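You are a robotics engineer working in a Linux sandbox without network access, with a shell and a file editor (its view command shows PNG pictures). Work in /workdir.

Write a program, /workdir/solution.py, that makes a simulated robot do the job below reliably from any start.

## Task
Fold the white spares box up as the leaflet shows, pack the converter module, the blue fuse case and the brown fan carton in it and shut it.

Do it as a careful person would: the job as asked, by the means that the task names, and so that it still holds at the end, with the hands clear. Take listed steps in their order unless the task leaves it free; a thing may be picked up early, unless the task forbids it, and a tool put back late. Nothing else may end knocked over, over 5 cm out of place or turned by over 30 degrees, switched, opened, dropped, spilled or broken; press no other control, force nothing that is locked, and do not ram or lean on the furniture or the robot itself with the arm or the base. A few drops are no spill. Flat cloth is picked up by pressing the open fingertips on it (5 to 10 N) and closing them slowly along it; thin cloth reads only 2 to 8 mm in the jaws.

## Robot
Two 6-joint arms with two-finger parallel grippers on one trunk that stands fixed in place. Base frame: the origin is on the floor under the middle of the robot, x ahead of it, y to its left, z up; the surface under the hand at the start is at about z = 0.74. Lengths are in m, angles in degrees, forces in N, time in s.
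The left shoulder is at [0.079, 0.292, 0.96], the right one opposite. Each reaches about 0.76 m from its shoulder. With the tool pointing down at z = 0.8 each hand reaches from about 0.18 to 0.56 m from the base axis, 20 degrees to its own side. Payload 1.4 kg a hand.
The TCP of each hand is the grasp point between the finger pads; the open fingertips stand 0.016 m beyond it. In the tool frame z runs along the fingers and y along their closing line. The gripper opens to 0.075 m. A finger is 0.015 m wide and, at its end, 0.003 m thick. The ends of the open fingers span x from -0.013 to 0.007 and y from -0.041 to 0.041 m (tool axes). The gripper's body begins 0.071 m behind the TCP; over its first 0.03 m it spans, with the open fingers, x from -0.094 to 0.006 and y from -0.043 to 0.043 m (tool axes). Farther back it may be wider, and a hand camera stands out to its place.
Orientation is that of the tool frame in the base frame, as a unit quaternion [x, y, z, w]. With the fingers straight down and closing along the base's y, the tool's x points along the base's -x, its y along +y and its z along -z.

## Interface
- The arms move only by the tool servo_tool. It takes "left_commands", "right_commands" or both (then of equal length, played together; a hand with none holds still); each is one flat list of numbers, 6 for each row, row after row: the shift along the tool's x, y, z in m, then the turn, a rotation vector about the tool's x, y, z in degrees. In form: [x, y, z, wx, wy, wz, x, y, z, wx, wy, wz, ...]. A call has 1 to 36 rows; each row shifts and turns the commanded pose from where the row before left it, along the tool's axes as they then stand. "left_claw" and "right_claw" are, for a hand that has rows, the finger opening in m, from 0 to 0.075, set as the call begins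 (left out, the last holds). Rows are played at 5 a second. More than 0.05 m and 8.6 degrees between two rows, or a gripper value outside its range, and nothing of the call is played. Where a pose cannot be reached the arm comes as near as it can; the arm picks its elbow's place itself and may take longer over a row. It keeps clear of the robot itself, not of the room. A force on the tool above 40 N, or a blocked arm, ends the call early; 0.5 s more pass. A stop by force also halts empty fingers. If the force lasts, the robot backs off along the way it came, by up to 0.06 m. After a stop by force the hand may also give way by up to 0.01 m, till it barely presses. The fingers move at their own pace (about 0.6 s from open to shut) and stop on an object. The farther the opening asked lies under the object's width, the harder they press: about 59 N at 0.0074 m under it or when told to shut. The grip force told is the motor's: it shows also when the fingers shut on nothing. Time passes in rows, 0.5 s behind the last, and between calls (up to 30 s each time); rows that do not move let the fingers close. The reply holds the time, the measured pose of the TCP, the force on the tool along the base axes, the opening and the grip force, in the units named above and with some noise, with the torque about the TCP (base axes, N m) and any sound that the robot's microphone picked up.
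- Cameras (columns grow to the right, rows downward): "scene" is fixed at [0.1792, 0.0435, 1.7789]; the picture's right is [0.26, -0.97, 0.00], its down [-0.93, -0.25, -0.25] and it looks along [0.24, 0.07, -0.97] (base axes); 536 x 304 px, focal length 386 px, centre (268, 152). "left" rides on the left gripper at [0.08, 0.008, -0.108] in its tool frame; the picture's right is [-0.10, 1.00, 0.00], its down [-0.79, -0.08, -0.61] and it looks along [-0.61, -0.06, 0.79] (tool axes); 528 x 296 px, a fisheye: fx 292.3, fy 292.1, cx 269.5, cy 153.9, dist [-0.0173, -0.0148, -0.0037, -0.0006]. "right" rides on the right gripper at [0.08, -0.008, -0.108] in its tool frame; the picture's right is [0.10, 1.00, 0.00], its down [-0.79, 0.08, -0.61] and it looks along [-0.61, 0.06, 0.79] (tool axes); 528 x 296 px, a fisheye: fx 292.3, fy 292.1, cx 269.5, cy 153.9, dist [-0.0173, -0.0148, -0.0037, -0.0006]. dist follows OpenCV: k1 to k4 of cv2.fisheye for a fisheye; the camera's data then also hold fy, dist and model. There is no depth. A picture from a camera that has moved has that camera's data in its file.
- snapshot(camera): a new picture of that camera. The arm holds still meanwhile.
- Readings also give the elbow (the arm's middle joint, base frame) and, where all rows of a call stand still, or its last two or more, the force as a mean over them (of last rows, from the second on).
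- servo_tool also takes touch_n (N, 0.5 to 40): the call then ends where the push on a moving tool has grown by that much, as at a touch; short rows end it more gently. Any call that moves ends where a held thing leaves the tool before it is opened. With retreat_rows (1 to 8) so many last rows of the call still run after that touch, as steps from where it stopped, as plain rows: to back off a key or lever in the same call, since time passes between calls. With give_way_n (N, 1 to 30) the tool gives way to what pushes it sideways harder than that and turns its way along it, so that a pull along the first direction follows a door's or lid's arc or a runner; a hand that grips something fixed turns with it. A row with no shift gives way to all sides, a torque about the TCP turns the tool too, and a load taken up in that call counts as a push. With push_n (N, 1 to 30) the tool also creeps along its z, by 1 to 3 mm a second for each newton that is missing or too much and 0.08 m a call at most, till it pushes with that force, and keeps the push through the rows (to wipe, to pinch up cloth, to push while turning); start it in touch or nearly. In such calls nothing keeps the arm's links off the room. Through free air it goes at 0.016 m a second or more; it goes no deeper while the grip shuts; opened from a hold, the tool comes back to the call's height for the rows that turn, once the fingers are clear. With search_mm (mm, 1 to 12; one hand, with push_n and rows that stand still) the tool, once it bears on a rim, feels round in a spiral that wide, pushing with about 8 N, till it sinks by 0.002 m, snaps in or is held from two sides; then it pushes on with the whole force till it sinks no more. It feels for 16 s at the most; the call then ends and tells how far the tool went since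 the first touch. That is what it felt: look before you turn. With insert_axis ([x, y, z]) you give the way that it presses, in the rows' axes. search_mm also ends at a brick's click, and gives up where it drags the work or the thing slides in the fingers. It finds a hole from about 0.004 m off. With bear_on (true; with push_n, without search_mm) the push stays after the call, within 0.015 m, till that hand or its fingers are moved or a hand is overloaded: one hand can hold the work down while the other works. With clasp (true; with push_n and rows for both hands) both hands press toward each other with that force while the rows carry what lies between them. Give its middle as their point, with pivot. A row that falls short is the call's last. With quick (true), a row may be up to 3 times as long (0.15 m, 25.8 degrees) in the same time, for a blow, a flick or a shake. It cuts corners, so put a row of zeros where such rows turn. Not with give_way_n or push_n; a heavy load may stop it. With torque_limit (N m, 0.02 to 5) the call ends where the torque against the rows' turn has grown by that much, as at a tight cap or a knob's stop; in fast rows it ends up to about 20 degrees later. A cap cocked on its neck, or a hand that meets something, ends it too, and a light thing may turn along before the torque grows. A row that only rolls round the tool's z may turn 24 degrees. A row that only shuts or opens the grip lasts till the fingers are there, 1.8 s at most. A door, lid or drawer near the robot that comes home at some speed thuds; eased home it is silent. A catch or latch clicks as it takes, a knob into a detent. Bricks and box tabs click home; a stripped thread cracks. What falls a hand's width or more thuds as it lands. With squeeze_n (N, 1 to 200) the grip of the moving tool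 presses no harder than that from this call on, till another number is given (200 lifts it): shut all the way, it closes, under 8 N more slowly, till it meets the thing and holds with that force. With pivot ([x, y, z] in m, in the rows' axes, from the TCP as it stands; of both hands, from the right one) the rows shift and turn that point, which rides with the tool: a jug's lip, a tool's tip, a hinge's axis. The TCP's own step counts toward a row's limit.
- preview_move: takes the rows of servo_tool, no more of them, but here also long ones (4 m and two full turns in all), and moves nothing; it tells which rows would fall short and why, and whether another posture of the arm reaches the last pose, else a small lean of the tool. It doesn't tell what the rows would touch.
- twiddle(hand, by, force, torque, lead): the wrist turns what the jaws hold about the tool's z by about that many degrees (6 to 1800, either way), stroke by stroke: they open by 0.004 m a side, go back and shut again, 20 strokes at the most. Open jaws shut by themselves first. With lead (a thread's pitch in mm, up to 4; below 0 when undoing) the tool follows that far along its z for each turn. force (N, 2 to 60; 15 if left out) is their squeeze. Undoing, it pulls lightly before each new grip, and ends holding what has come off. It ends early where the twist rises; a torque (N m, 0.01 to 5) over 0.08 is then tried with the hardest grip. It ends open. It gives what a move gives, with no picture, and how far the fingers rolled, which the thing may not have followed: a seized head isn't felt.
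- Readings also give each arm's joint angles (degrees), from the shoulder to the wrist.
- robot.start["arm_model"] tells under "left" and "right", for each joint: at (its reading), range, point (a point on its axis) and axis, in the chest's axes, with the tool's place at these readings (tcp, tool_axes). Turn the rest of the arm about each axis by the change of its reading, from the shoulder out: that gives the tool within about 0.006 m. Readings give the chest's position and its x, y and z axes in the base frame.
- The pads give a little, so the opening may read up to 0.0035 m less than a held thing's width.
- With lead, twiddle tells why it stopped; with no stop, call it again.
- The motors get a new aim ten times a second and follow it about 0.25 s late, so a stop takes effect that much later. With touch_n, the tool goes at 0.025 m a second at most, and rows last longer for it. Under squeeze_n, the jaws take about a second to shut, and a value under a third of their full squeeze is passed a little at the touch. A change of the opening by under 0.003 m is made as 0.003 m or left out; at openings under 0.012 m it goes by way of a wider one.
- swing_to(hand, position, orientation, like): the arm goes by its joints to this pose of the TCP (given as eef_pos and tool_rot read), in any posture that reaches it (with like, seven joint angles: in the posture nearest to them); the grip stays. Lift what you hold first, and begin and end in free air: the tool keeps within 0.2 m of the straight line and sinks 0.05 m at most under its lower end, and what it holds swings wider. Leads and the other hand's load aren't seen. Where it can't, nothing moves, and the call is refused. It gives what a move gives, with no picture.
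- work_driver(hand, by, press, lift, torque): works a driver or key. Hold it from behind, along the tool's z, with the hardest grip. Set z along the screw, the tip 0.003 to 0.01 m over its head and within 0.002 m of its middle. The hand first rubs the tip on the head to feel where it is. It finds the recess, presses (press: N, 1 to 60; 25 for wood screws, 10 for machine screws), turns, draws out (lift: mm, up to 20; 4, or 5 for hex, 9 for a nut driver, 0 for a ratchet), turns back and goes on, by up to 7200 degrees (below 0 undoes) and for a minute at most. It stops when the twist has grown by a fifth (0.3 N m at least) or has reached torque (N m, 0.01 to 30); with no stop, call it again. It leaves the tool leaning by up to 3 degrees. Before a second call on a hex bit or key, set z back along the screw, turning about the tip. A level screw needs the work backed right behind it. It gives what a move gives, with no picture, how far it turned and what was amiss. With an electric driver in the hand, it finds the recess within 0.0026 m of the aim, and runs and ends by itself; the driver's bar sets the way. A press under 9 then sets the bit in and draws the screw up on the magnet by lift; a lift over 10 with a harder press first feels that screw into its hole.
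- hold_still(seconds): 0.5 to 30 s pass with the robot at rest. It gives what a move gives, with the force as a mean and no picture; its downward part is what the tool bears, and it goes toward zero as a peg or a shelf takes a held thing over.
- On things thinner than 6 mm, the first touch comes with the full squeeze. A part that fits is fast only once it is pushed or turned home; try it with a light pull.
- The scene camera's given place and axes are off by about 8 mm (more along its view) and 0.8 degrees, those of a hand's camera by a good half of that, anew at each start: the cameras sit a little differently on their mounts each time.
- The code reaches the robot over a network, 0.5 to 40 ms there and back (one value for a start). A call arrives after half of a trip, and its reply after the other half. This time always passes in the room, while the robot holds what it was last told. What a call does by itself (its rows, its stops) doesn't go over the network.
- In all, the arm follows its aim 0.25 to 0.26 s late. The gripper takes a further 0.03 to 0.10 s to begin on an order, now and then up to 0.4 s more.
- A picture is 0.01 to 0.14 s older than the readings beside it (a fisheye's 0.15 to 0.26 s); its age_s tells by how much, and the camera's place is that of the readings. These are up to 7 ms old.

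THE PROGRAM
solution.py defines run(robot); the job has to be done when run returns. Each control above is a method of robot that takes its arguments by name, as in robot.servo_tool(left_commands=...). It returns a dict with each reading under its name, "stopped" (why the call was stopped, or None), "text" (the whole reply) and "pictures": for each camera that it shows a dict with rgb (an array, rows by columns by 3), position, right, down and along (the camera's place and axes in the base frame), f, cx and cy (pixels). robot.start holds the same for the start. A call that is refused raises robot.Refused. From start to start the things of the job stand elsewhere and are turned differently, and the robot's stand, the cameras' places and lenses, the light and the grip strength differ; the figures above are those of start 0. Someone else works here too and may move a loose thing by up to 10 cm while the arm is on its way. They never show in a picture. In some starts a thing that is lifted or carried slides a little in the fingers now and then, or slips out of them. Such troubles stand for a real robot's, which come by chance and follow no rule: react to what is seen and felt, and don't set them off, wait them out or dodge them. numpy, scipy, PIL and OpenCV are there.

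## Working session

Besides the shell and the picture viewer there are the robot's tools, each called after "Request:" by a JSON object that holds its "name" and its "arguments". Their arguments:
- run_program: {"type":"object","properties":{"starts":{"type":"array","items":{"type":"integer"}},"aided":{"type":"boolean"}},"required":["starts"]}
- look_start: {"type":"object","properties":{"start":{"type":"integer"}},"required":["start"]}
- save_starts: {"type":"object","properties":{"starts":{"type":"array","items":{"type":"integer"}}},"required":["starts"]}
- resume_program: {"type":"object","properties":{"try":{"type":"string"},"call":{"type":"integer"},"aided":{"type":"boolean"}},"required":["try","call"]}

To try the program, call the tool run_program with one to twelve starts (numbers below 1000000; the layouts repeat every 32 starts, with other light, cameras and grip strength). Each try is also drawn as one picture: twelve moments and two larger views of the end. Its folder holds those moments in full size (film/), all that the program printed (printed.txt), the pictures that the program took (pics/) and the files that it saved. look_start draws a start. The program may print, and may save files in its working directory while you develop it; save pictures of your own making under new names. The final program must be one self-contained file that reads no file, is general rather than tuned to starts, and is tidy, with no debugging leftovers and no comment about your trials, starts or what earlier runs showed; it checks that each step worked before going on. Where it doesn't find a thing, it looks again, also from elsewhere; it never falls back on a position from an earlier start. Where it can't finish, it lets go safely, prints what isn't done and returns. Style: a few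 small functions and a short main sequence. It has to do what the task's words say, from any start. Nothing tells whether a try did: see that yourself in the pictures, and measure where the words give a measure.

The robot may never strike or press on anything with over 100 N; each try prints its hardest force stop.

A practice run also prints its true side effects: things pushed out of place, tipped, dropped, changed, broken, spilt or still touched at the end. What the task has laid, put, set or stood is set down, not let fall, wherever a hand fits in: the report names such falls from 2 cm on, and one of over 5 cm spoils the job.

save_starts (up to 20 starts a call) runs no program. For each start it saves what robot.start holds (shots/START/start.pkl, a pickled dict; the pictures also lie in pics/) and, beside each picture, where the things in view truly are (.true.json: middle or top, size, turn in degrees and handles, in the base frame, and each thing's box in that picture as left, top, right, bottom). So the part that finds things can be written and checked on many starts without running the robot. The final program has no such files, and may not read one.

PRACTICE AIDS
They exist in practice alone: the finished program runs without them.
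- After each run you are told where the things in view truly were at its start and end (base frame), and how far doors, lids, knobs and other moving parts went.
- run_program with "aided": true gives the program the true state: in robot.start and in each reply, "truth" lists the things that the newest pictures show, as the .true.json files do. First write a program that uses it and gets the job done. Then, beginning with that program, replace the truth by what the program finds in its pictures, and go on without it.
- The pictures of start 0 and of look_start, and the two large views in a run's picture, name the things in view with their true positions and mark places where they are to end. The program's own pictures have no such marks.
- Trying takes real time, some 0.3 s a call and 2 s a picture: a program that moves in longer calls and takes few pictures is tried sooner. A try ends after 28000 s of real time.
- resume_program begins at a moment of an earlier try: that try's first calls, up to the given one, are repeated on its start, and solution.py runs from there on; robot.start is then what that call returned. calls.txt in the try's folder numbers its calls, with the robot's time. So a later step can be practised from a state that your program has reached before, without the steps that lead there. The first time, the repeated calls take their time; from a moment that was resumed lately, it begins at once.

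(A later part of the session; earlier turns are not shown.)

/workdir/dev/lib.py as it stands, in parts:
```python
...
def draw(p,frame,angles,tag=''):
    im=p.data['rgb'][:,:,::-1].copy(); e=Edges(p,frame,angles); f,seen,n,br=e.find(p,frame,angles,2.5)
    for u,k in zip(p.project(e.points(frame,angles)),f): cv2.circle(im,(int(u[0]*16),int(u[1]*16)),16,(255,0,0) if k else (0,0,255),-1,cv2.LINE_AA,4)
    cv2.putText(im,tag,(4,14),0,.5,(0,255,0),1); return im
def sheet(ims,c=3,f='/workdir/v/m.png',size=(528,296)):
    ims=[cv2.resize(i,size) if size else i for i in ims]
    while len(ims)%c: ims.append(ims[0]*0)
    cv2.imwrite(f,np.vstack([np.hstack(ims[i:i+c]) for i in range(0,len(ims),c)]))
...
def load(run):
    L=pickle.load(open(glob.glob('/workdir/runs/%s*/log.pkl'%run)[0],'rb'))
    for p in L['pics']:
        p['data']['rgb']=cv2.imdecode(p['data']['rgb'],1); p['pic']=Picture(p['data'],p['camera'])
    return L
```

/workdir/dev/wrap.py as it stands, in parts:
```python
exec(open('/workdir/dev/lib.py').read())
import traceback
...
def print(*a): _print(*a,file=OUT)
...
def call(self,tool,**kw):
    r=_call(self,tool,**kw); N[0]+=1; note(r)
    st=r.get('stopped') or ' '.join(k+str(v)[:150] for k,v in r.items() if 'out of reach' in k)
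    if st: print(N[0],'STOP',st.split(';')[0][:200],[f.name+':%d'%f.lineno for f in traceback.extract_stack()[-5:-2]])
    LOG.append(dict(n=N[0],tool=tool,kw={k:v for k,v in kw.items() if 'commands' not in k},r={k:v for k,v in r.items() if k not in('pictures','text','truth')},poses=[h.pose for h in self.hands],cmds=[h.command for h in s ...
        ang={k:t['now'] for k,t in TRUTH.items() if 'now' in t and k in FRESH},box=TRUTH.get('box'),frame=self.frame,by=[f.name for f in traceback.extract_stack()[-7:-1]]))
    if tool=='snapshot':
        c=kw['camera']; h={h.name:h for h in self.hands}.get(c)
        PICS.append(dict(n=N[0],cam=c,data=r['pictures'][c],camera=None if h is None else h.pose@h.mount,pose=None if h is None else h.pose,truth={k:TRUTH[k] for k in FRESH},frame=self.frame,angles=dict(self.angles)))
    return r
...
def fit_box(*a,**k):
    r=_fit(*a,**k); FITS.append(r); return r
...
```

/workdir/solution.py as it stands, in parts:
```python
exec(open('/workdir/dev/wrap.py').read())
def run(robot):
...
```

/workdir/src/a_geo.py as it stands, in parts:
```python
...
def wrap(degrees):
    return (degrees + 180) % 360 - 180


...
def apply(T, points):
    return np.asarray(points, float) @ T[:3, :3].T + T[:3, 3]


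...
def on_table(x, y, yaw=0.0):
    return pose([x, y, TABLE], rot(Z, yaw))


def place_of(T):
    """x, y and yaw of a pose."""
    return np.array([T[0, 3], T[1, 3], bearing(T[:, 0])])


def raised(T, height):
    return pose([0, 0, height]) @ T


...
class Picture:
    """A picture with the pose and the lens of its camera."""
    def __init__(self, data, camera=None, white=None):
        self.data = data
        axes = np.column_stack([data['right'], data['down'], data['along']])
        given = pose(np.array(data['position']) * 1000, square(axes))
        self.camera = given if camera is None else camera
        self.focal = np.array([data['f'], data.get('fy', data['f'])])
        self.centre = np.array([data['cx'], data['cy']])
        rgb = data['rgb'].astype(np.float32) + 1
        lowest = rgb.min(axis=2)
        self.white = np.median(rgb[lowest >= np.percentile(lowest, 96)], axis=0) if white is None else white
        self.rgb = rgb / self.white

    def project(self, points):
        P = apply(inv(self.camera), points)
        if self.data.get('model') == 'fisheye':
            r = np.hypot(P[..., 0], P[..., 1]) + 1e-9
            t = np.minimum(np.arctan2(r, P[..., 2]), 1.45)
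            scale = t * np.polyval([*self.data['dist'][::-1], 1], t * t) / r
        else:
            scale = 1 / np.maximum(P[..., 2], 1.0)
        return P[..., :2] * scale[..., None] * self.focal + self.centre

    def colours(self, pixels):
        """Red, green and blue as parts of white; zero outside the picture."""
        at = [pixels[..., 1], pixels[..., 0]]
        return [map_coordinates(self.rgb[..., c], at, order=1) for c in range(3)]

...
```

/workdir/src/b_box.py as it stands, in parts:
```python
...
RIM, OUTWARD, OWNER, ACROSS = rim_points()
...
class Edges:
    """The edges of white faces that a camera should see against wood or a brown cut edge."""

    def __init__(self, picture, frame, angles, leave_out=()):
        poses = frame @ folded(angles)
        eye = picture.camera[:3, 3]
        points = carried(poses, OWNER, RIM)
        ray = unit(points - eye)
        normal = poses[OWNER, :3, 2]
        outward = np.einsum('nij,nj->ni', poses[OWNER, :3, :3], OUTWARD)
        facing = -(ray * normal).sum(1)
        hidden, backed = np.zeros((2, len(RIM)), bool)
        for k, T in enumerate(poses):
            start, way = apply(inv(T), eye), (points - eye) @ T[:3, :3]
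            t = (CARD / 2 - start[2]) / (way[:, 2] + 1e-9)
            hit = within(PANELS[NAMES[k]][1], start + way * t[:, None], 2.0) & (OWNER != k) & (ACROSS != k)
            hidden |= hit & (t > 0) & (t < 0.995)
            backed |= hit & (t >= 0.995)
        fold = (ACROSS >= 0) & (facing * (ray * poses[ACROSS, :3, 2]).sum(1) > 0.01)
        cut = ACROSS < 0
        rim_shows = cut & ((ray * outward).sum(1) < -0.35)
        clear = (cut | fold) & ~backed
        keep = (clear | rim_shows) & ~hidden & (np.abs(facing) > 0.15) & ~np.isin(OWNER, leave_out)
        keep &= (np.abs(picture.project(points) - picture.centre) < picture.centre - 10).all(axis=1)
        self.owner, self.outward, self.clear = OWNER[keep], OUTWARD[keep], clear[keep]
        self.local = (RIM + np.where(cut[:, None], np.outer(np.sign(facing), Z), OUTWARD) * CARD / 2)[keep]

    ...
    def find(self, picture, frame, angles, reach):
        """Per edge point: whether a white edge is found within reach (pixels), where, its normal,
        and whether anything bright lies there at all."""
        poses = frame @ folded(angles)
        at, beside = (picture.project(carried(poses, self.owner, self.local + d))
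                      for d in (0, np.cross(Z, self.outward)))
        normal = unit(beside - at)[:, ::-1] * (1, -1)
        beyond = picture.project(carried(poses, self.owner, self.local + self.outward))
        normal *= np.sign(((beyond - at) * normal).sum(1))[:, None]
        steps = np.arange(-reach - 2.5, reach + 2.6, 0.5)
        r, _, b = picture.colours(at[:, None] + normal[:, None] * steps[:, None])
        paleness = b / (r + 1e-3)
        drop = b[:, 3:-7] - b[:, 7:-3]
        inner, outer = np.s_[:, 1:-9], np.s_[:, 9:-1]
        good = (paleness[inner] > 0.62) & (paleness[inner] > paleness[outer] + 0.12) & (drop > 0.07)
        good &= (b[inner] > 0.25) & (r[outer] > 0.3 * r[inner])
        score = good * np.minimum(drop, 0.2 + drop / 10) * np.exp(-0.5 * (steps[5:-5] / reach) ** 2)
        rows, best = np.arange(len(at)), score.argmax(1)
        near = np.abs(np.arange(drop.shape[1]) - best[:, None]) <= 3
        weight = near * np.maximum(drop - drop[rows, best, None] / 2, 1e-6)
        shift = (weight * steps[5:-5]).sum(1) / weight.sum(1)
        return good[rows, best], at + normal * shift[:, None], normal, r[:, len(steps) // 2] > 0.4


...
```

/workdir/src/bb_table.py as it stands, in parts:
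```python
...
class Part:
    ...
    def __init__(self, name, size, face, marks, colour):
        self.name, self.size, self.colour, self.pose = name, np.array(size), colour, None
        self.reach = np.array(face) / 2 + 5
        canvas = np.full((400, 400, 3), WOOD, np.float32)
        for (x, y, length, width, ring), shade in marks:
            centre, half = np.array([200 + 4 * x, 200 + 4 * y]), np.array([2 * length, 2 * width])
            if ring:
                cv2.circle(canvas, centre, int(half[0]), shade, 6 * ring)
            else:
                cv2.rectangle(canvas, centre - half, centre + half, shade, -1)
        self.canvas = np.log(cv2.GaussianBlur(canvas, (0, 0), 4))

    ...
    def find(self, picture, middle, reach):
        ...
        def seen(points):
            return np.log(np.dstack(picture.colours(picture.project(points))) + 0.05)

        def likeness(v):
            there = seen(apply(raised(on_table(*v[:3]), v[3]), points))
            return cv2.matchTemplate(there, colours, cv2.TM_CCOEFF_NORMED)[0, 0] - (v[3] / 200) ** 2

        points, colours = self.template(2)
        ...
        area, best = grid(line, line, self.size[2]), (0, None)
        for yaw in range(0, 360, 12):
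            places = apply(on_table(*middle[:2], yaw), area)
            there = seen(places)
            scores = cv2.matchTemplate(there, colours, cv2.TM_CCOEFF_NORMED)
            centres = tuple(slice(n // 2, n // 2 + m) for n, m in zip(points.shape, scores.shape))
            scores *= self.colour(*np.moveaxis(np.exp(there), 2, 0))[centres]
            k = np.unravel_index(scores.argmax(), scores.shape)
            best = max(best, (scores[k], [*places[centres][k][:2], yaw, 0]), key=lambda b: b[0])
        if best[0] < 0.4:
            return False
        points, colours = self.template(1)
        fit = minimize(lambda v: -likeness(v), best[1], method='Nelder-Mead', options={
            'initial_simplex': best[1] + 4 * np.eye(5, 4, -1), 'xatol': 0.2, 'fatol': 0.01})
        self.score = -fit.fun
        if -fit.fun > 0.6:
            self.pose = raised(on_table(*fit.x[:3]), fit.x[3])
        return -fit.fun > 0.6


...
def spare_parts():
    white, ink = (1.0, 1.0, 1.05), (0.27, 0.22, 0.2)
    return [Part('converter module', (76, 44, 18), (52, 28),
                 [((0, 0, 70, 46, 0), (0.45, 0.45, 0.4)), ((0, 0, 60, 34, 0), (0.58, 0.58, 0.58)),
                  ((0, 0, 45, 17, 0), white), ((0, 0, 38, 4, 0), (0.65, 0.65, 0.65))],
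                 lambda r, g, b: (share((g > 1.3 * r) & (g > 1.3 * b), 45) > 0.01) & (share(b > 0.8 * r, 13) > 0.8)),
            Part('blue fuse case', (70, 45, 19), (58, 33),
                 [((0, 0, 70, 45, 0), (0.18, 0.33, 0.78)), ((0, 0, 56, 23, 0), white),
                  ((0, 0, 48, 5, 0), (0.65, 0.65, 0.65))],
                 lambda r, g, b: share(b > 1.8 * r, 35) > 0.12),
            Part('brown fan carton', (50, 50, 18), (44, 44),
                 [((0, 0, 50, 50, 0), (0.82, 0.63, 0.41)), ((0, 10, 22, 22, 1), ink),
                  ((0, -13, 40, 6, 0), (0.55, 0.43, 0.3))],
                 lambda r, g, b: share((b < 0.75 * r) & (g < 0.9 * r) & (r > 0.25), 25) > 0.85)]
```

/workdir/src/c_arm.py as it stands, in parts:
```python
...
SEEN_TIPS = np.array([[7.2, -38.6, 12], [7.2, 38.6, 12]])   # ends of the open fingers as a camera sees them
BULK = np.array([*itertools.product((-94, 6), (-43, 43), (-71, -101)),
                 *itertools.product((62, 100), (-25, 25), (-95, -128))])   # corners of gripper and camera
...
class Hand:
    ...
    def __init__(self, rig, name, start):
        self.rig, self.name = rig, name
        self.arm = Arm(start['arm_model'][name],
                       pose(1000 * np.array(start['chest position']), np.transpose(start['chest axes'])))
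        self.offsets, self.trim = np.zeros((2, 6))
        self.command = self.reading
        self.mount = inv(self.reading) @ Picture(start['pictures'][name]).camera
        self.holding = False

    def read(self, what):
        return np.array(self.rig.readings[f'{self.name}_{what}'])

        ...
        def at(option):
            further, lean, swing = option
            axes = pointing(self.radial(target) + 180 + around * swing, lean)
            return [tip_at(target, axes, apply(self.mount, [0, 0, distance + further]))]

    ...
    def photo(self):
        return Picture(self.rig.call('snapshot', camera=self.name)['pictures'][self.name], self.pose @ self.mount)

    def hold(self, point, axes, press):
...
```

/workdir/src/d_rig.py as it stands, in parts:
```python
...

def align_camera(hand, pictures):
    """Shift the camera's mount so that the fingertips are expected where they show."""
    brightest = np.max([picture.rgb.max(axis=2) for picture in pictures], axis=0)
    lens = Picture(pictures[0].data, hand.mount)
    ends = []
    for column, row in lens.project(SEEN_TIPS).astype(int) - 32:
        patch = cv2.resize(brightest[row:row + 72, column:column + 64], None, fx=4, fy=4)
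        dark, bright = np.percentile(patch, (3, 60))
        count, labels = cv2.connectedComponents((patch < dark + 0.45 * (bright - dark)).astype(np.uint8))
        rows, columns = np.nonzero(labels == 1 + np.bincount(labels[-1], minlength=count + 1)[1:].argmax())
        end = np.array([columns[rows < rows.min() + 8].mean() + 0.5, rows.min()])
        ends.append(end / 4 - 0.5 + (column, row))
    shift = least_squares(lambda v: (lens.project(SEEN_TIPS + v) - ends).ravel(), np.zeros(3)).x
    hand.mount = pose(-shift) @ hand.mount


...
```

View /workdir/v/m.png

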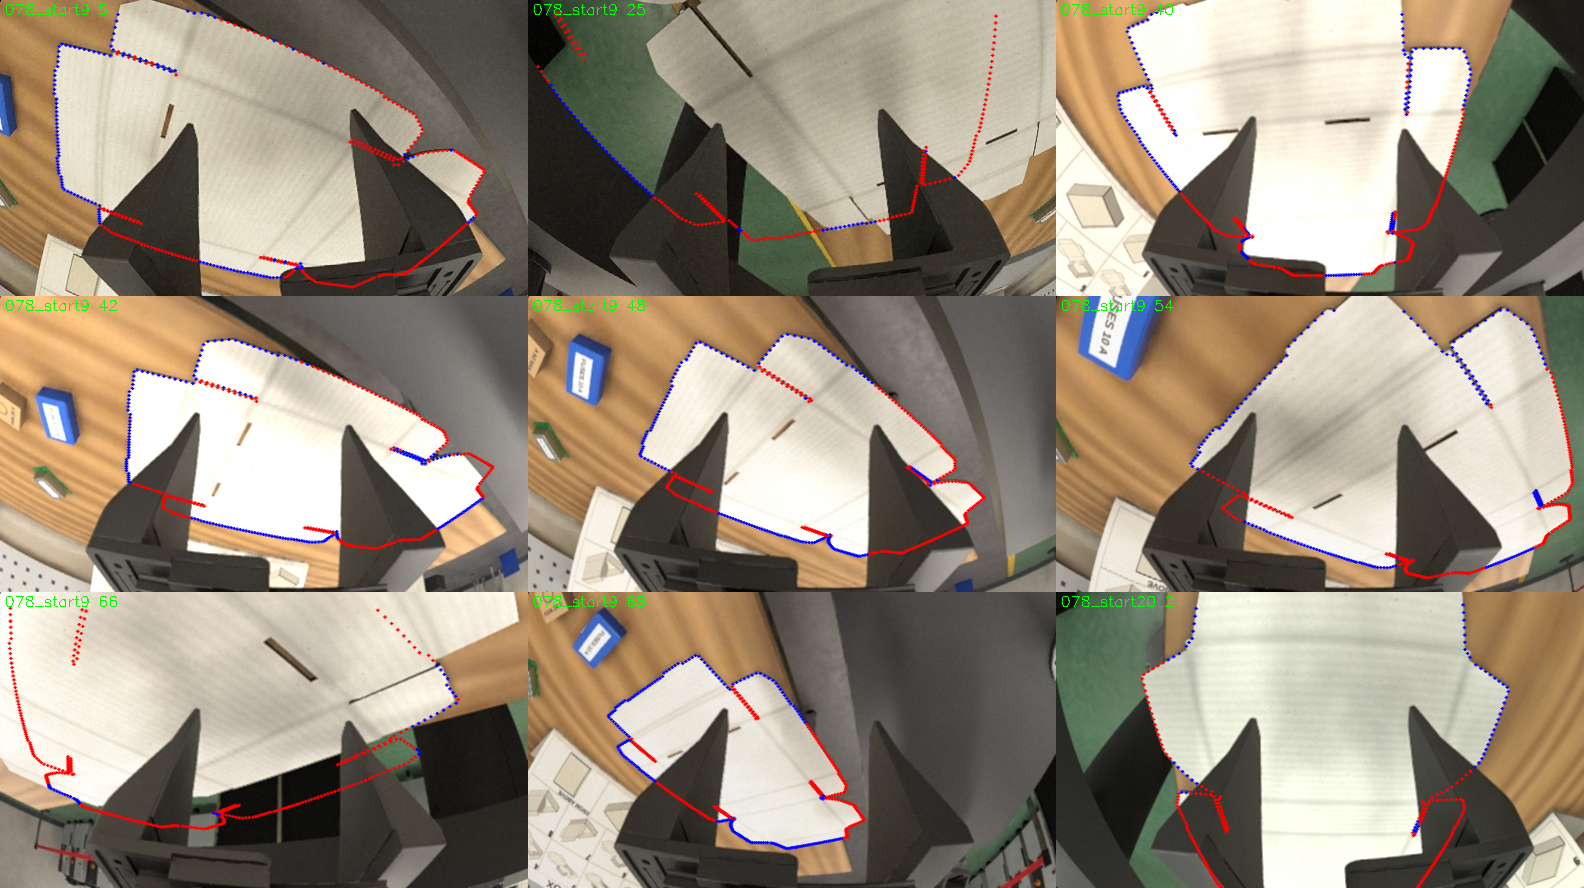

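```bash
cd /workdir; python3 - <<'E'
s=open('src/a_geo.py').read()
s=s.replace('''        self.rgb = rgb / self.white
''','''        self.rgb = rgb / self.white
        self.free = np.zeros(rgb.shape[:2], np.uint8)
        self.free[8:-8, 8:-8] = 1

    def cover(self, corners):
        """Take what a convex body hides out of the free part of the picture."""
        a, b = np.array(list(itertools.combinations(corners, 2))).transpose(1, 0, 2)
        hull = cv2.convexHull(self.project(np.linspace(a, b, 6)).reshape(-1, 2).astype(np.int32))
        cv2.fillConvexPoly(self.free, hull, 0)
        cv2.polylines(self.free, [hull], True, 0, 5)

    def shows(self, pixels):
        return map_coordinates(self.free, [pixels[..., 1], pixels[..., 0]], order=0) > 0
''')
open('src/a_geo.py','w').write(s)
s=open('src/b_box.py').read()
s=s.replace("keep &= (np.abs(picture.project(points) - picture.centre) < picture.centre - 10).all(axis=1)","keep &= picture.shows(picture.project(points))")
s=s.replace("start + way * t[:, None], 2.0) & (OWNER != k) & (ACROSS != k)","start + way * t[:, None], 3.5) & (OWNER != k) & (ACROSS != k)")
s=s.replace('''        good = (paleness[inner] > 0.62) & (paleness[inner] > paleness[outer] + 0.12) & (drop > 0.07)
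        good &= (b[inner] > 0.25) & (r[outer] > 0.3 * r[inner])
''','''        good = (paleness[inner] > 0.62) & (b[inner] > 0.25) & (drop > 0.07) & picture.shows(pixels)[outer]
        good &= (paleness[inner] > paleness[outer] + 0.12) | (b[outer] < 0.55 * b[inner])
''').replace('''        r, _, b = picture.colours(at[:, None] + normal[:, None] * steps[:, None])
''','''        pixels = at[:, None] + normal[:, None] * steps[:, None]
        r, _, b = picture.colours(pixels)
''').replace("against wood or a brown cut edge","against something darker or a brown cut edge")
open('src/b_box.py','w').write(s)
s=open('src/c_arm.py').read()
s=s.replace('''        return Picture(self.rig.call('snapshot', camera=self.name)['pictures'][self.name], self.pose @ self.mount)
''','''        """A picture of the hand's camera, the gripper's own parts taken out of it."""
        data = self.rig.call('snapshot', camera=self.name)['pictures'][self.name]
        picture = Picture(data, self.pose @ self.mount, self.white)
        for side in (1, -1):
            picture.cover(apply(self.pose, (FINGER + [0, self.gap / 2, 0]) * [1, side, 1]))
        picture.cover(apply(self.pose, PALM))
        return picture
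''').replace("        self.holding = False\n\n    def read","        self.white, self.holding = None, False\n\n    def read")
s=s.replace("BULK = np","""FINGER = np.array([(7, 0, 14), (7, 2, 14), (-7, 0, 14), (7, 0, -58), (7, 22, -50), (-55, 0, -40), (-55, 20, -45)])
PALM = np.array(list(itertools.product((7, -60), (-48, 48), (-66, -80))))
BULK = np""")
open('src/c_arm.py','w').write(s)
s=open('src/bb_table.py').read()
s=s.replace('''            there = seen(apply(raised(on_table(*v[:3]), v[3]), points))
            return cv2.matchTemplate(there, colours, cv2.TM_CCOEFF_NORMED)[0, 0] - (v[3] / 200) ** 2
''','''            return cv2.matchTemplate(seen(apply(on_table(*v), points)), colours, cv2.TM_CCOEFF_NORMED)[0, 0]
''').replace("[*places[centres][k][:2], yaw, 0]","[*places[centres][k][:2], yaw]").replace("np.eye(5, 4, -1)","np.eye(4, 3, -1)").replace("raised(on_table(*fit.x[:3]), fit.x[3])","on_table(*fit.x)")
s=s.replace("(0, 0, 60, 34, 0)","(0, 0, 58, 33, 0)").replace("(0, 0, 45, 17, 0)","(0, 0, 44, 16, 0)").replace("(0, 0, 56, 23, 0)","(0, 0, 54, 22, 0)").replace("((0, 0, 50, 50, 0), (0.82","((0, 0, 48, 48, 0), (0.82").replace("(0, 10, 22, 22, 1)","(0, 9.5, 21, 21, 1)").replace("(0, -13, 40, 6, 0)","(0, -12.25, 39, 6, 0)")
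s=s.replace("centre, half = np.array([200 + 4 * x, 200 + 4 * y]), np.array([2 * length, 2 * width])","centre, half = np.array([200 + 4 * x, 200 + 4 * y], int), np.array([2 * length, 2 * width])")
open('src/bb_table.py','w').write(s)
s=open('src/d_rig.py').read()
s=s.replace("    align_camera(hand, pictures)\n","    hand.white = np.median([picture.white for picture in pictures], axis=0)\n    align_camera(hand, pictures)\n")
open('src/d_rig.py','w').write(s)
s=open('dev/lib.py').read()
s=s.replace("p['pic']=Picture(p['data'],p['camera'])\n","""p['pic']=Picture(p['data'],p['camera'],p.get('white'))
        if p['pose'] is not None:
            gap=1000*[l for l in L['log'] if l['n']<=p['n'] and 'clock' in l['r']][-1]['r'][p['cam']+'_finger_gap'] if 'gap' not in p else p['gap']
            for side in(1,-1): p['pic'].cover(apply(p['pose'],(FINGER+[0,gap/2,0])*[1,side,1]))
            p['pic'].cover(apply(p['pose'],PALM))
""").replace("im=p.data['rgb'][:,:,::-1].copy();","im=p.data['rgb'][:,:,::-1].copy(); im[p.free==0]+=np.uint8([40,0,0])*(im[p.free==0]<200);")
open('dev/lib.py','w').write(s)
s=open('dev/wrap.py').read()
s=s.replace("pose=None if h is None else h.pose,","pose=None if h is None else h.pose,gap=h and h.gap,white=h and h.white,")
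open('dev/wrap.py','w').write(s)
E
cat > /tmp/t6.py <<'E'
exec(open('/workdir/dev/lib.py').read())
ims=[]; R=[]
for run,ns in(('078_start9',(5,25,40,42,54,66,91)),('078_start20',(21,29)),('078_start27',(66,))):
    L=load(run)
    for p in L['pics']:
        if 'fit' not in p: continue
        f=fit_box(p['pic'],on_table(*place_of(p['frame'])),p['angles'],(16,11,7,4,2.5),tilt=1.5); R.append(f[2:])
        if p['n'] in ns: ims.append(draw(p['pic'],*f[:2],tag='%s %d %d %.2f'%(run,p['n'],*f[2:])))
print(np.percentile(R,(0,5,25,50),axis=0)*[1,100])
sheet(ims[:9])
E
python3 /tmp/t6.py
```

```text
[[ 38.   72. ]
 [ 75.8  82.3]
 [ 93.   88.5]
 [114.5  93.5]]
```

View /workdir/v/m.png

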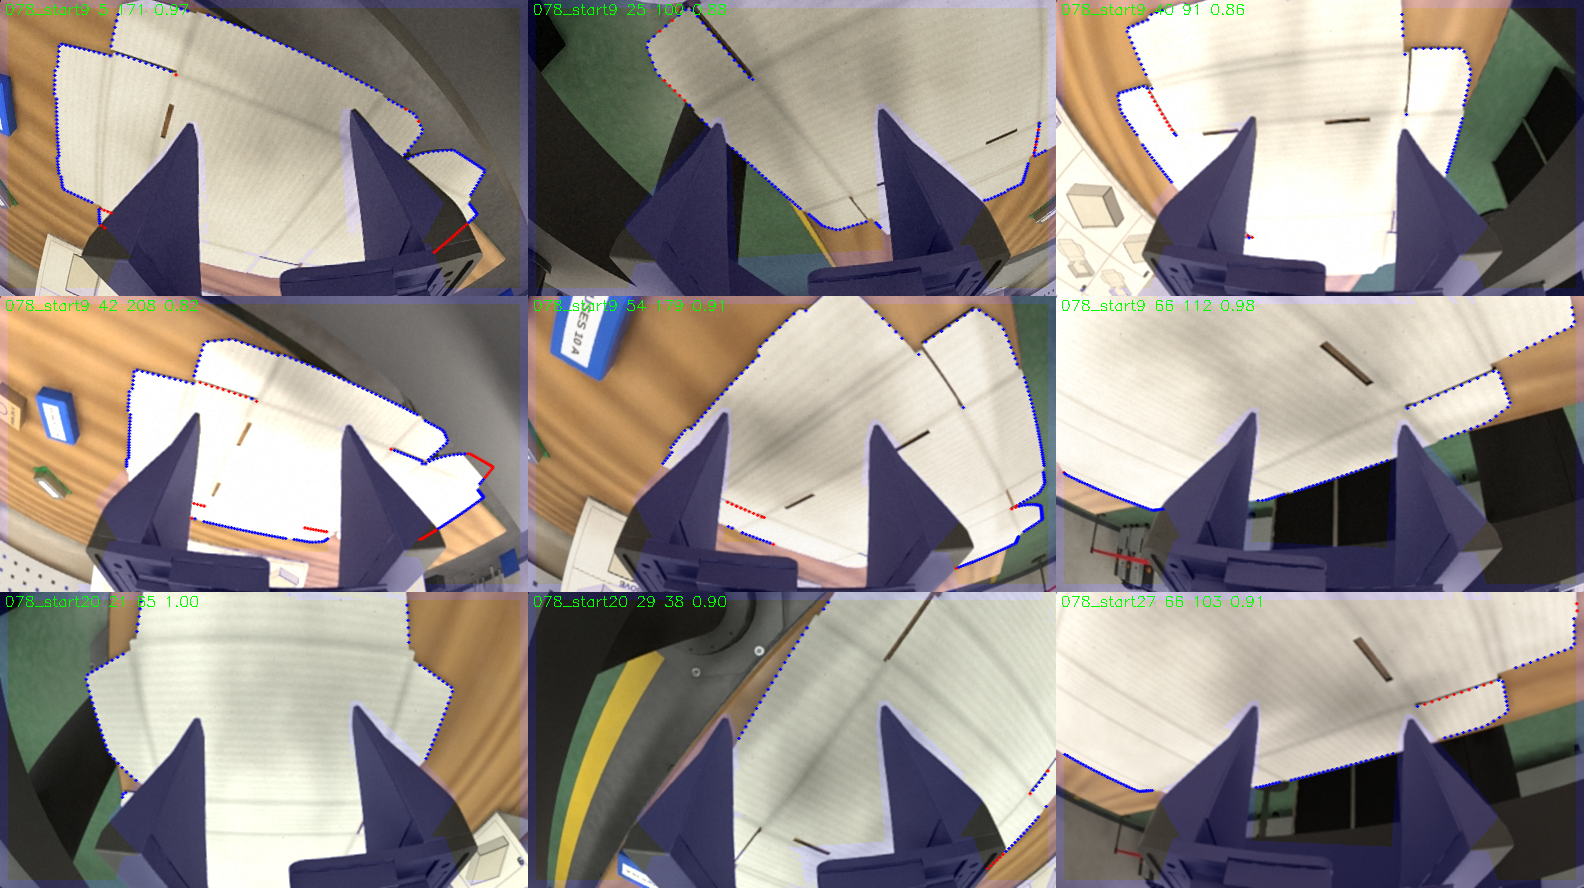

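```bash
cd /workdir; for r in 060 063 072; do echo "=== $r"; cat runs/${r}_*/solution.py | grep -v '^import\|^sys\|^from\|finally\|try: main\|^def run'; cut -c1-150 runs/${r}_*/printed.txt | grep -v '^####'; done; echo; cut -c1-150 runs/061_*/printed.txt
```

```text
=== 060
    g=resume(robot,'051_start0',400)
def main(g):
    g.snap('scene'); g.B=truebox(g); h='right'; print(g.B[:3,3],yawof(g.B),ang(g,K))
    hold(g,'left',(-10,35),lean(-90,15),(-1,0,0),22); g.snap('scene'); g.B=truebox(g); print(g.B[:3,3],g.F('left')); g.save()
    c=Roll(g,h,(-10,-81.5,0),(0,-1,0),(-1,0,0),-20); cb=lambda w:brief(g,h,np.round(w[:4]),K)
    travel(g,h,c.true(-128,70,75,-58),claw=75); g.snap(h); c.go((-128,12,75,-58)); c.off=settle(g,h,c.true(-128,12,75,-58),2); c.w=(-128,12,75,-58)
    follow(c,(-120,4,75,-58),(-102,3,75,-58),cb=cb,ds=5)
    follow(c,(-96,12,75,-58),*[(*polar(92,a,2),75,-58) for a in(20,35,50)],cb=cb); g.call('hold_still',seconds=10)
    follow(c,(*polar(92,15,2),75,-58),(-125,20,75,-58),cb=cb,ds=25); g.save()
    c.go((-125,22,3,-52),claw=0,still=2); c.w=(-125,22,3,-52)
    follow(c,(-105,24,3,-52),*[(*PR(a,14,10,34),3,-52) for a in(20,40,60,75)],cb=cb,ds=10,extra=1); g.save()
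    follow(c,AG(PR(84,16,11,34),35,-55),*[AB(PR(*p),z) for p,z in[((88,25,14,34),38),((88,40,14,34),36),((86,52,14,32),34)]],cb=cb,extra=1,ds=10); g.snap(h); g.save()
    g.call('hold_still',seconds=10)
    follow(c,*[AB(PR(*p),z) for p,z in[((82,30,10,32),36),((80,55,12,32),33),((82,70,14,30),30),((84,85,14,27),27),((85,90,20,27),25)]],cb=cb,extra=1,ds=10); g.save()
[0.4   0.176 0.74 ] -0.3910913970570249 fw -0 wt 4 iw 7 sL 85 sR 84 efL 85 efR 84
hold margin [55.871  0.07   0.123]
[0.4   0.176 0.74 ] [-0.2 -0.4 21.3]
417 [-120.    4.   75.  -58.] [  -5 -203    4] F [ 0 -1  2] g75 fw -0 wt 4 iw 7 sL 85 sR 84 efL 85 efR 84 t 0
421 [-102.    3.   75.  -58.] [  -5 -186    3] F [-1 -1  1] g75 fw 1 wt 6 iw 8 sL 85 sR 84 efL 85 efR 84 t 0
422 [-96.  12.  75. -58.] [  -4 -182    7] F [ 0  0 -1] g75 fw 2 wt 7 iw 9 sL 85 sR 84 efL 85 efR 84 t 0
425 [-87.  31.  75. -58.] [  -4 -172   29] F [-1 -3  1] g75 fw 10 wt 11 iw 13 sL 85 sR 84 efL 85 efR 84 t 0
428 [-77.  53.  75. -58.] [  -3 -160   54] F [ 0  0 -2] g75 fw 24 wt 13 iw 15 sL 85 sR 84 efL 85 efR 84 t 0
431 [-61.  71.  75. -58.] [  -4 -144   73] F [ 0 -3 -2] g75 fw 38 wt 13 iw 15 sL 85 sR 84 efL 85 efR 84 t 0
434 [-89.  23.  75. -58.] [  -4 -165   31] F [1 0 1] g75 fw 19 wt 7 iw 9 sL 85 sR 84 efL 85 efR 84 t 0
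436 [-125.   20.   75.  -58.] [  -4 -206   22] F [ 1  0 -1] g75 fw 19 wt 7 iw 9 sL 85 sR 84 efL 85 efR 84 t 0
440 [-105.   24.    3.  -52.] [  -4 -189   25] F [0 0 0] g0 fw 19 wt 7 iw 9 sL 85 sR 84 efL 85 efR 84 t 0
444 [-81.  46.   3. -52.] [  -4 -165   45] F [ 0 -1  1] g0 fw 26 wt 8 iw 10 sL 85 sR 84 efL 85 efR 84 t 0
448 [-61.  71.   3. -52.] [  -5 -145   70] F [ 0  0 -2] g0 fw 41 wt 10 iw 12 sL 85 sR 84 efL 85 efR 84 t 0
452 [-34.  88.   3. -52.] [  -4 -115   92] F [ 1 -2  0] g0 fw 61 wt 11 iw 13 sL 85 sR 84 efL 85 efR 84 t 0
456 [-10.  93.   3. -52.] [ -3 -92  96] F [ 0 -2 -2] g0 fw 74 wt 11 iw 13 sL 84 sR 83 efL 87 efR 87 t 0
460 [-14.  65.  35. -55.] [ -4 -97  66] F [ 1 -1  1] g35 fw 83 wt 11 iw 13 sL 84 sR 83 efL 88 efR 88 t 0
464 [ -3.  38.  56. -66.] [ -5 -86  40] F [-1 -2  1] g56 fw 90 wt 11 iw 13 sL 84 sR 83 efL 91 efR 91 t 0
467 [ -3.  36.  56. -56.] [ -4 -83  42] F [-1 -2  1] g56 fw 91 wt 18 iw 20 sL 84 sR 83 efL 92 efR 92 t 0
469 [ -3.  34.  52. -53.] [ -3 -82  42] F [-2 -1  5] g52 fw 91 wt 21 iw 22 sL 84 sR 83 efL 92 efR 92 t 0
476 [ -3.  36.  54. -76.] [ -7 -91  27] F [ 0 -2  0] g55 fw 86 wt 12 iw 12 sL 84 sR 83 efL 89 efR 89 t 0
480 [ -3.  33.  51. -61.] [ -3 -84  39] F [-1 -3  2] g52 fw 91 wt 17 iw 16 sL 84 sR 83 efL 91 efR 92 t 0
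483 [ -3.  30.  47. -50.] [ -2 -81  41] F [-1 -3  6] g47 fw 91 wt 28 iw 22 sL 84 sR 83 efL 96 efR 95 t 0
486 [ -3.  27.  43. -43.] [ -2 -80  36] F [-3 -2  8] g43 fw 91 wt 44 iw 23 sL 84 sR 83 efL 98 efR 96 t 0
488 [ -3.  25.  40. -38.] [ -2 -82  31] F [-1  0  7] g41 fw 91 wt 60 iw 24 sL 84 sR 84 efL 98 efR 98 t 0
=== 063
    g=resume(robot,'061_start0',508)
def main(g):
    g.snap('scene'); g.B=truebox(g); h='right'
    c=Roll(g,h,(-10,-81.5,0),(0,-1,0),(-1,0,0),-20); cb=lambda w:brief(g,h,np.round(w[:4]),K)
    c.go((-3,12,34,-10),claw=34); cb((0,)); c.w=(-3,12,34,-10); follow(c,(-3,8,34,0),extra=1,cb=cb)
    for w in(28,22,17,13,9,5):
        c.go((-3,8,w,0),claw=w,still=2); cb((w,g.r['right_grasp_force'])); print(g.r['text'][-150:] if 'lick' in g.r['text'] else '',end='')
    g.save()
    for w in(11,14,18):
        c.go((-3,8,w,0),claw=w,still=2); cb((w,g.r['right_grasp_force'])); print(g.r['text'][-150:] if 'lick' in g.r['text'] else '',end='')
    c.go((-10,12,40,0),claw=40,still=2); cb((0,)); c.go((-10,85,40,0)); cb((0,)); g.snap(h); g.save()
510 [0] [ -6 -82   9] F [-2 -3  0] g35 fw 88 wt 93 iw 55 sL 90 sR 90 efL 90 efR -0 t 0
513 [-3.  8. 34.  0.] [ -9 -83  11] F [-1 -2  1] g35 fw 88 wt 94 iw 56 sL 90 sR 90 efL 90 efR -0 t 0
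514 [28.  1.] [ -9 -83  11] F [2 2 2] g27 fw 90 wt 96 iw 61 sL 90 sR 90 efL 90 efR -0 t 0
515 [22.  9.] [ -9 -82  11] F [1 1 3] g23 fw 89 wt 90 iw 72 sL 89 sR 89 efL 90 efR -0 t 0
516 [17. 18.] [ -9 -81  12] F [ 0 -1  3] g19 fw 90 wt 81 iw 85 sL 89 sR 89 efL 90 efR -0 t 0
517 [13. 22.] [ -8 -81  12] F [ 0 -1  3] g16 fw 90 wt 74 iw 96 sL 88 sR 88 efL 90 efR -0 t 0
STOP stopped in row 3 (right hand): the held thing left the tool; the commanded pose is now the []
518 [ 9. 16.] [ -8 -80  12] F [2 2 3] g12 fw 90 wt 70 iw 105 sL 88 sR 88 efL 90 efR -0 t 0
519 [ 5. 35.] [ -8 -80  12] F [2 3 2] g9 fw 90 wt 69 iw 111 sL 88 sR 88 efL 90 efR -0 t 0
520 [11.  8.] [ -8 -81  12] F [-2 -4  1] g11 fw 90 wt 70 iw 107 sL 88 sR 88 efL 90 efR -0 t 0
521 [14.  0.] [ -8 -81  11] F [-1 -2  0] g14 fw 90 wt 70 iw 107 sL 88 sR 88 efL 90 efR -0 t 0
522 [18.  0.] [ -7 -82  10] F [-2 -4  0] g18 fw 90 wt 70 iw 106 sL 88 sR 88 efL 90 efR -0 t 0
523 [0] [ -6 -88  15] F [-2 -3  0] g40 fw 90 wt 70 iw 106 sL 88 sR 88 efL 90 efR -0 t 0
524 [0] [ -7 -89  80] F [-1 -2 -1] g40 fw 90 wt 70 iw 106 sL 88 sR 88 efL 90 efR -0 t 0
=== 072
    g=resume(robot,'071_start0',762)
def main(g):
    g.snap('scene'); g.B=truebox(g)
    c=wall(g,'left',(-97.5,225,0),(-1,0,0),(0,1,0),0); flatten(c,'wL',d=55); g.save()
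    radhold(g,'right',(0,0),0,20,90,F=15); g.snap('scene'); g.B=truebox(g)
    lidup(g); unhold(g,'right',.12); park(g,'right'); g.snap('scene'); g.snap('left'); print(g.angles()); g.save()
779 [(63, 86.7, 0), (60, 91.7, 0), (56, 102.1, 0), (40, 121.4, 0), (33, 132.3, 0), (29, 141.0, 0), (27, 145.1, 0), (26, 156.6, 0)] [-56 223  -1] F [ 1
786 rest box [423.  69.] 0.0 [-48 224  67] F [ 0  0 -1] g75 wL 94 t 0
hold margin [33.185  0.064  0.134]
(-1, 0, 0) [-170.209    0.       0.   ]
(1, 0, 0) [-179.11    0.      0.  ]
UNREACH left [0.423 0.355 0.835] [-10.  16. 120.  41.  91. 118.] 0.173
UNREACH left [0.423 0.355 0.777] [-10.  25. 125.  28.  91. 118.] 0.173
UNREACH left [0.423 0.355 0.777] [-10.  25. 125.  28.  91. 118.] 0.173
UNREACH left [0.423 0.355 0.777] [-10.  25. 125.  28.  91. 118.] 0.173
799 pinch [-36 258  17] F [0 0 0] g0 bw -0 lid -0 fl 78 wL 94 wR 98 t 0
UNREACH left [0.423 0.353 0.795] [ -9.  22. 124.  32.  92. 118.] 0.1769
UNREACH left [0.423 0.346 0.824] [ -7.  17. 123.  38.  95. 118.] 0.1853
UNREACH left [0.423 0.336 0.852] [ -4.  13. 121.  44.  98. 118.] 0.1964
UNREACH left [0.423 0.321 0.878] [ -0.  10. 118.  50. 101. 118.] 0.2101
800 up [-42 230 112] F [ 0  0 -1] g0 bw -0 lid -0 fl 78 wL 94 wR 98 t 0
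UNREACH left [0.423 0.31  0.893] [  3.   8. 116.  54. 102. 118.] 0.2194
UNREACH left [0.423 0.29  0.916] [  7.   7. 112.  60. 105. 118.] 0.2369
UNREACH left [0.423 0.267 0.935] [ 12.   7. 107.  67. 108. 118.] 0.2563
UNREACH left [0.423 0.24  0.951] [ 18.   9. 102.  73. 110. 118.] 0.2771
801 up [-57 164 190] F [ 1 -1  0] g0 bw -0 lid 0 fl 78 wL 94 wR 98 t 0
UNREACH left [0.423 0.217 0.962] [ 22.  11.  97.  79. 112. 118.] 0.295
UNREACH left [0.423 0.187 0.971] [ 27.  14.  90.  85. 113. 118.] 0.3163
UNREACH left [0.423 0.156 0.976] [ 33.  20.  83.  88. 117. 118.] 0.3343
UNREACH left [0.423 0.125 0.976] [ 40.  30.  72.  88. 124. 118.] 0.3501
STOP  ['left : row 6 (row 6: the arm would meet the other arm; short by 0.029 m and 5.0 degrees)']
Traceback (most recent call last):
  File "solution.py", line 5, in run
    try: main(g)
         ~~~~^^^
  File "solution.py", line 11, in main
    lidup(g); unhold(g,'right',.12); park(g,'right'); g.snap('scene'); g.snap('left'); print(g.angles()); g.save()
    ~~~~~^^^
  File "/workdir/dev/act.py", line 307, in lidup
    c.go(*[P(t) for t in np.linspace(th-25,th,4)],still=1); brief(g,'left','up',KL)
    ~~~~^^^^^^^^^^^^^^^^^^^^^^^^^^^^^^^^^^^^^^^^^^^^^^^^^^
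  File "/workdir/dev/prim.py", line 41, in go
    return s.g.go(**{s.h:[s.T(*w) for w in way]},**kw)
           ~~~~~~^^^^^^^^^^^^^^^^^^^^^^^^^^^^^^^^^^^^^
  File "/workdir/dev/rig.py", line 78, in go
    if short and getattr(s,'strict',True): raise RuntimeError('short')
                                           ^^^^^^^^^^^^^^^^^^^^^^^^^^^
RuntimeError: short

[ 0.2627  2.5934  1.017   4.9091  3.7538 -0.8449]
491 [-12.  25.  46. -36.] [ -1 -90  29] F [0 1 6] g46 fw 88 wt 64 iw 24 sL 84 sR 84 efL 95 efR 94 t 0
493 [-14.  22.  44. -36.] [ -2 -94  26] F [0 2 5] g46 fw 83 wt 74 iw 24 sL 86 sR 86 efL 89 efR 89 t 0
494 [-14.  22.  44. -36.] [ -2 -94  25] F [0 3 6] g46 fw 82 wt 78 iw 23 sL 87 sR 87 efL 89 efR 89 t 0
#### state 495 
497 [-12.  22.  39. -30.] [ -3 -93  27] F [-1  1  8] g40 fw 81 wt 86 iw 23 sL 90 sR 90 efL 89 efR 89 t 0
499 [-10.  20.  36. -27.] [ -4 -90  29] F [-3 -2 12] g36 fw 81 wt 86 iw 26 sL 90 sR 90 efL 89 efR 89 t 0
STOP stopped in row 1 (right hand): the held thing left the tool; the commanded pose is now the []
501 [ -6.  18.  29. -25.] [ -2 -81  12] F [0 0 0] g29 fw 89 wt 96 iw 53 sL 90 sR 90 efL 90 efR 89 t 0
503 [ -4.  16.  22. -24.] [ -5 -83   9] F [0 4 8] g23 fw 89 wt 97 iw 62 sL 90 sR 90 efL 90 efR 89 t 0
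505 [ -3.  16.  16. -22.] [ -5 -81  12] F [-3 -1  8] g21 fw 89 wt 97 iw 63 sL 90 sR 90 efL 90 efR 89 t 0
507 [ -3.  17.  13. -18.] [ -6 -77  14] F [-1 -1  6] g20 fw 89 wt 96 iw 65 sL 90 sR 90 efL 90 efR 89 t 0
#### state 508 
```

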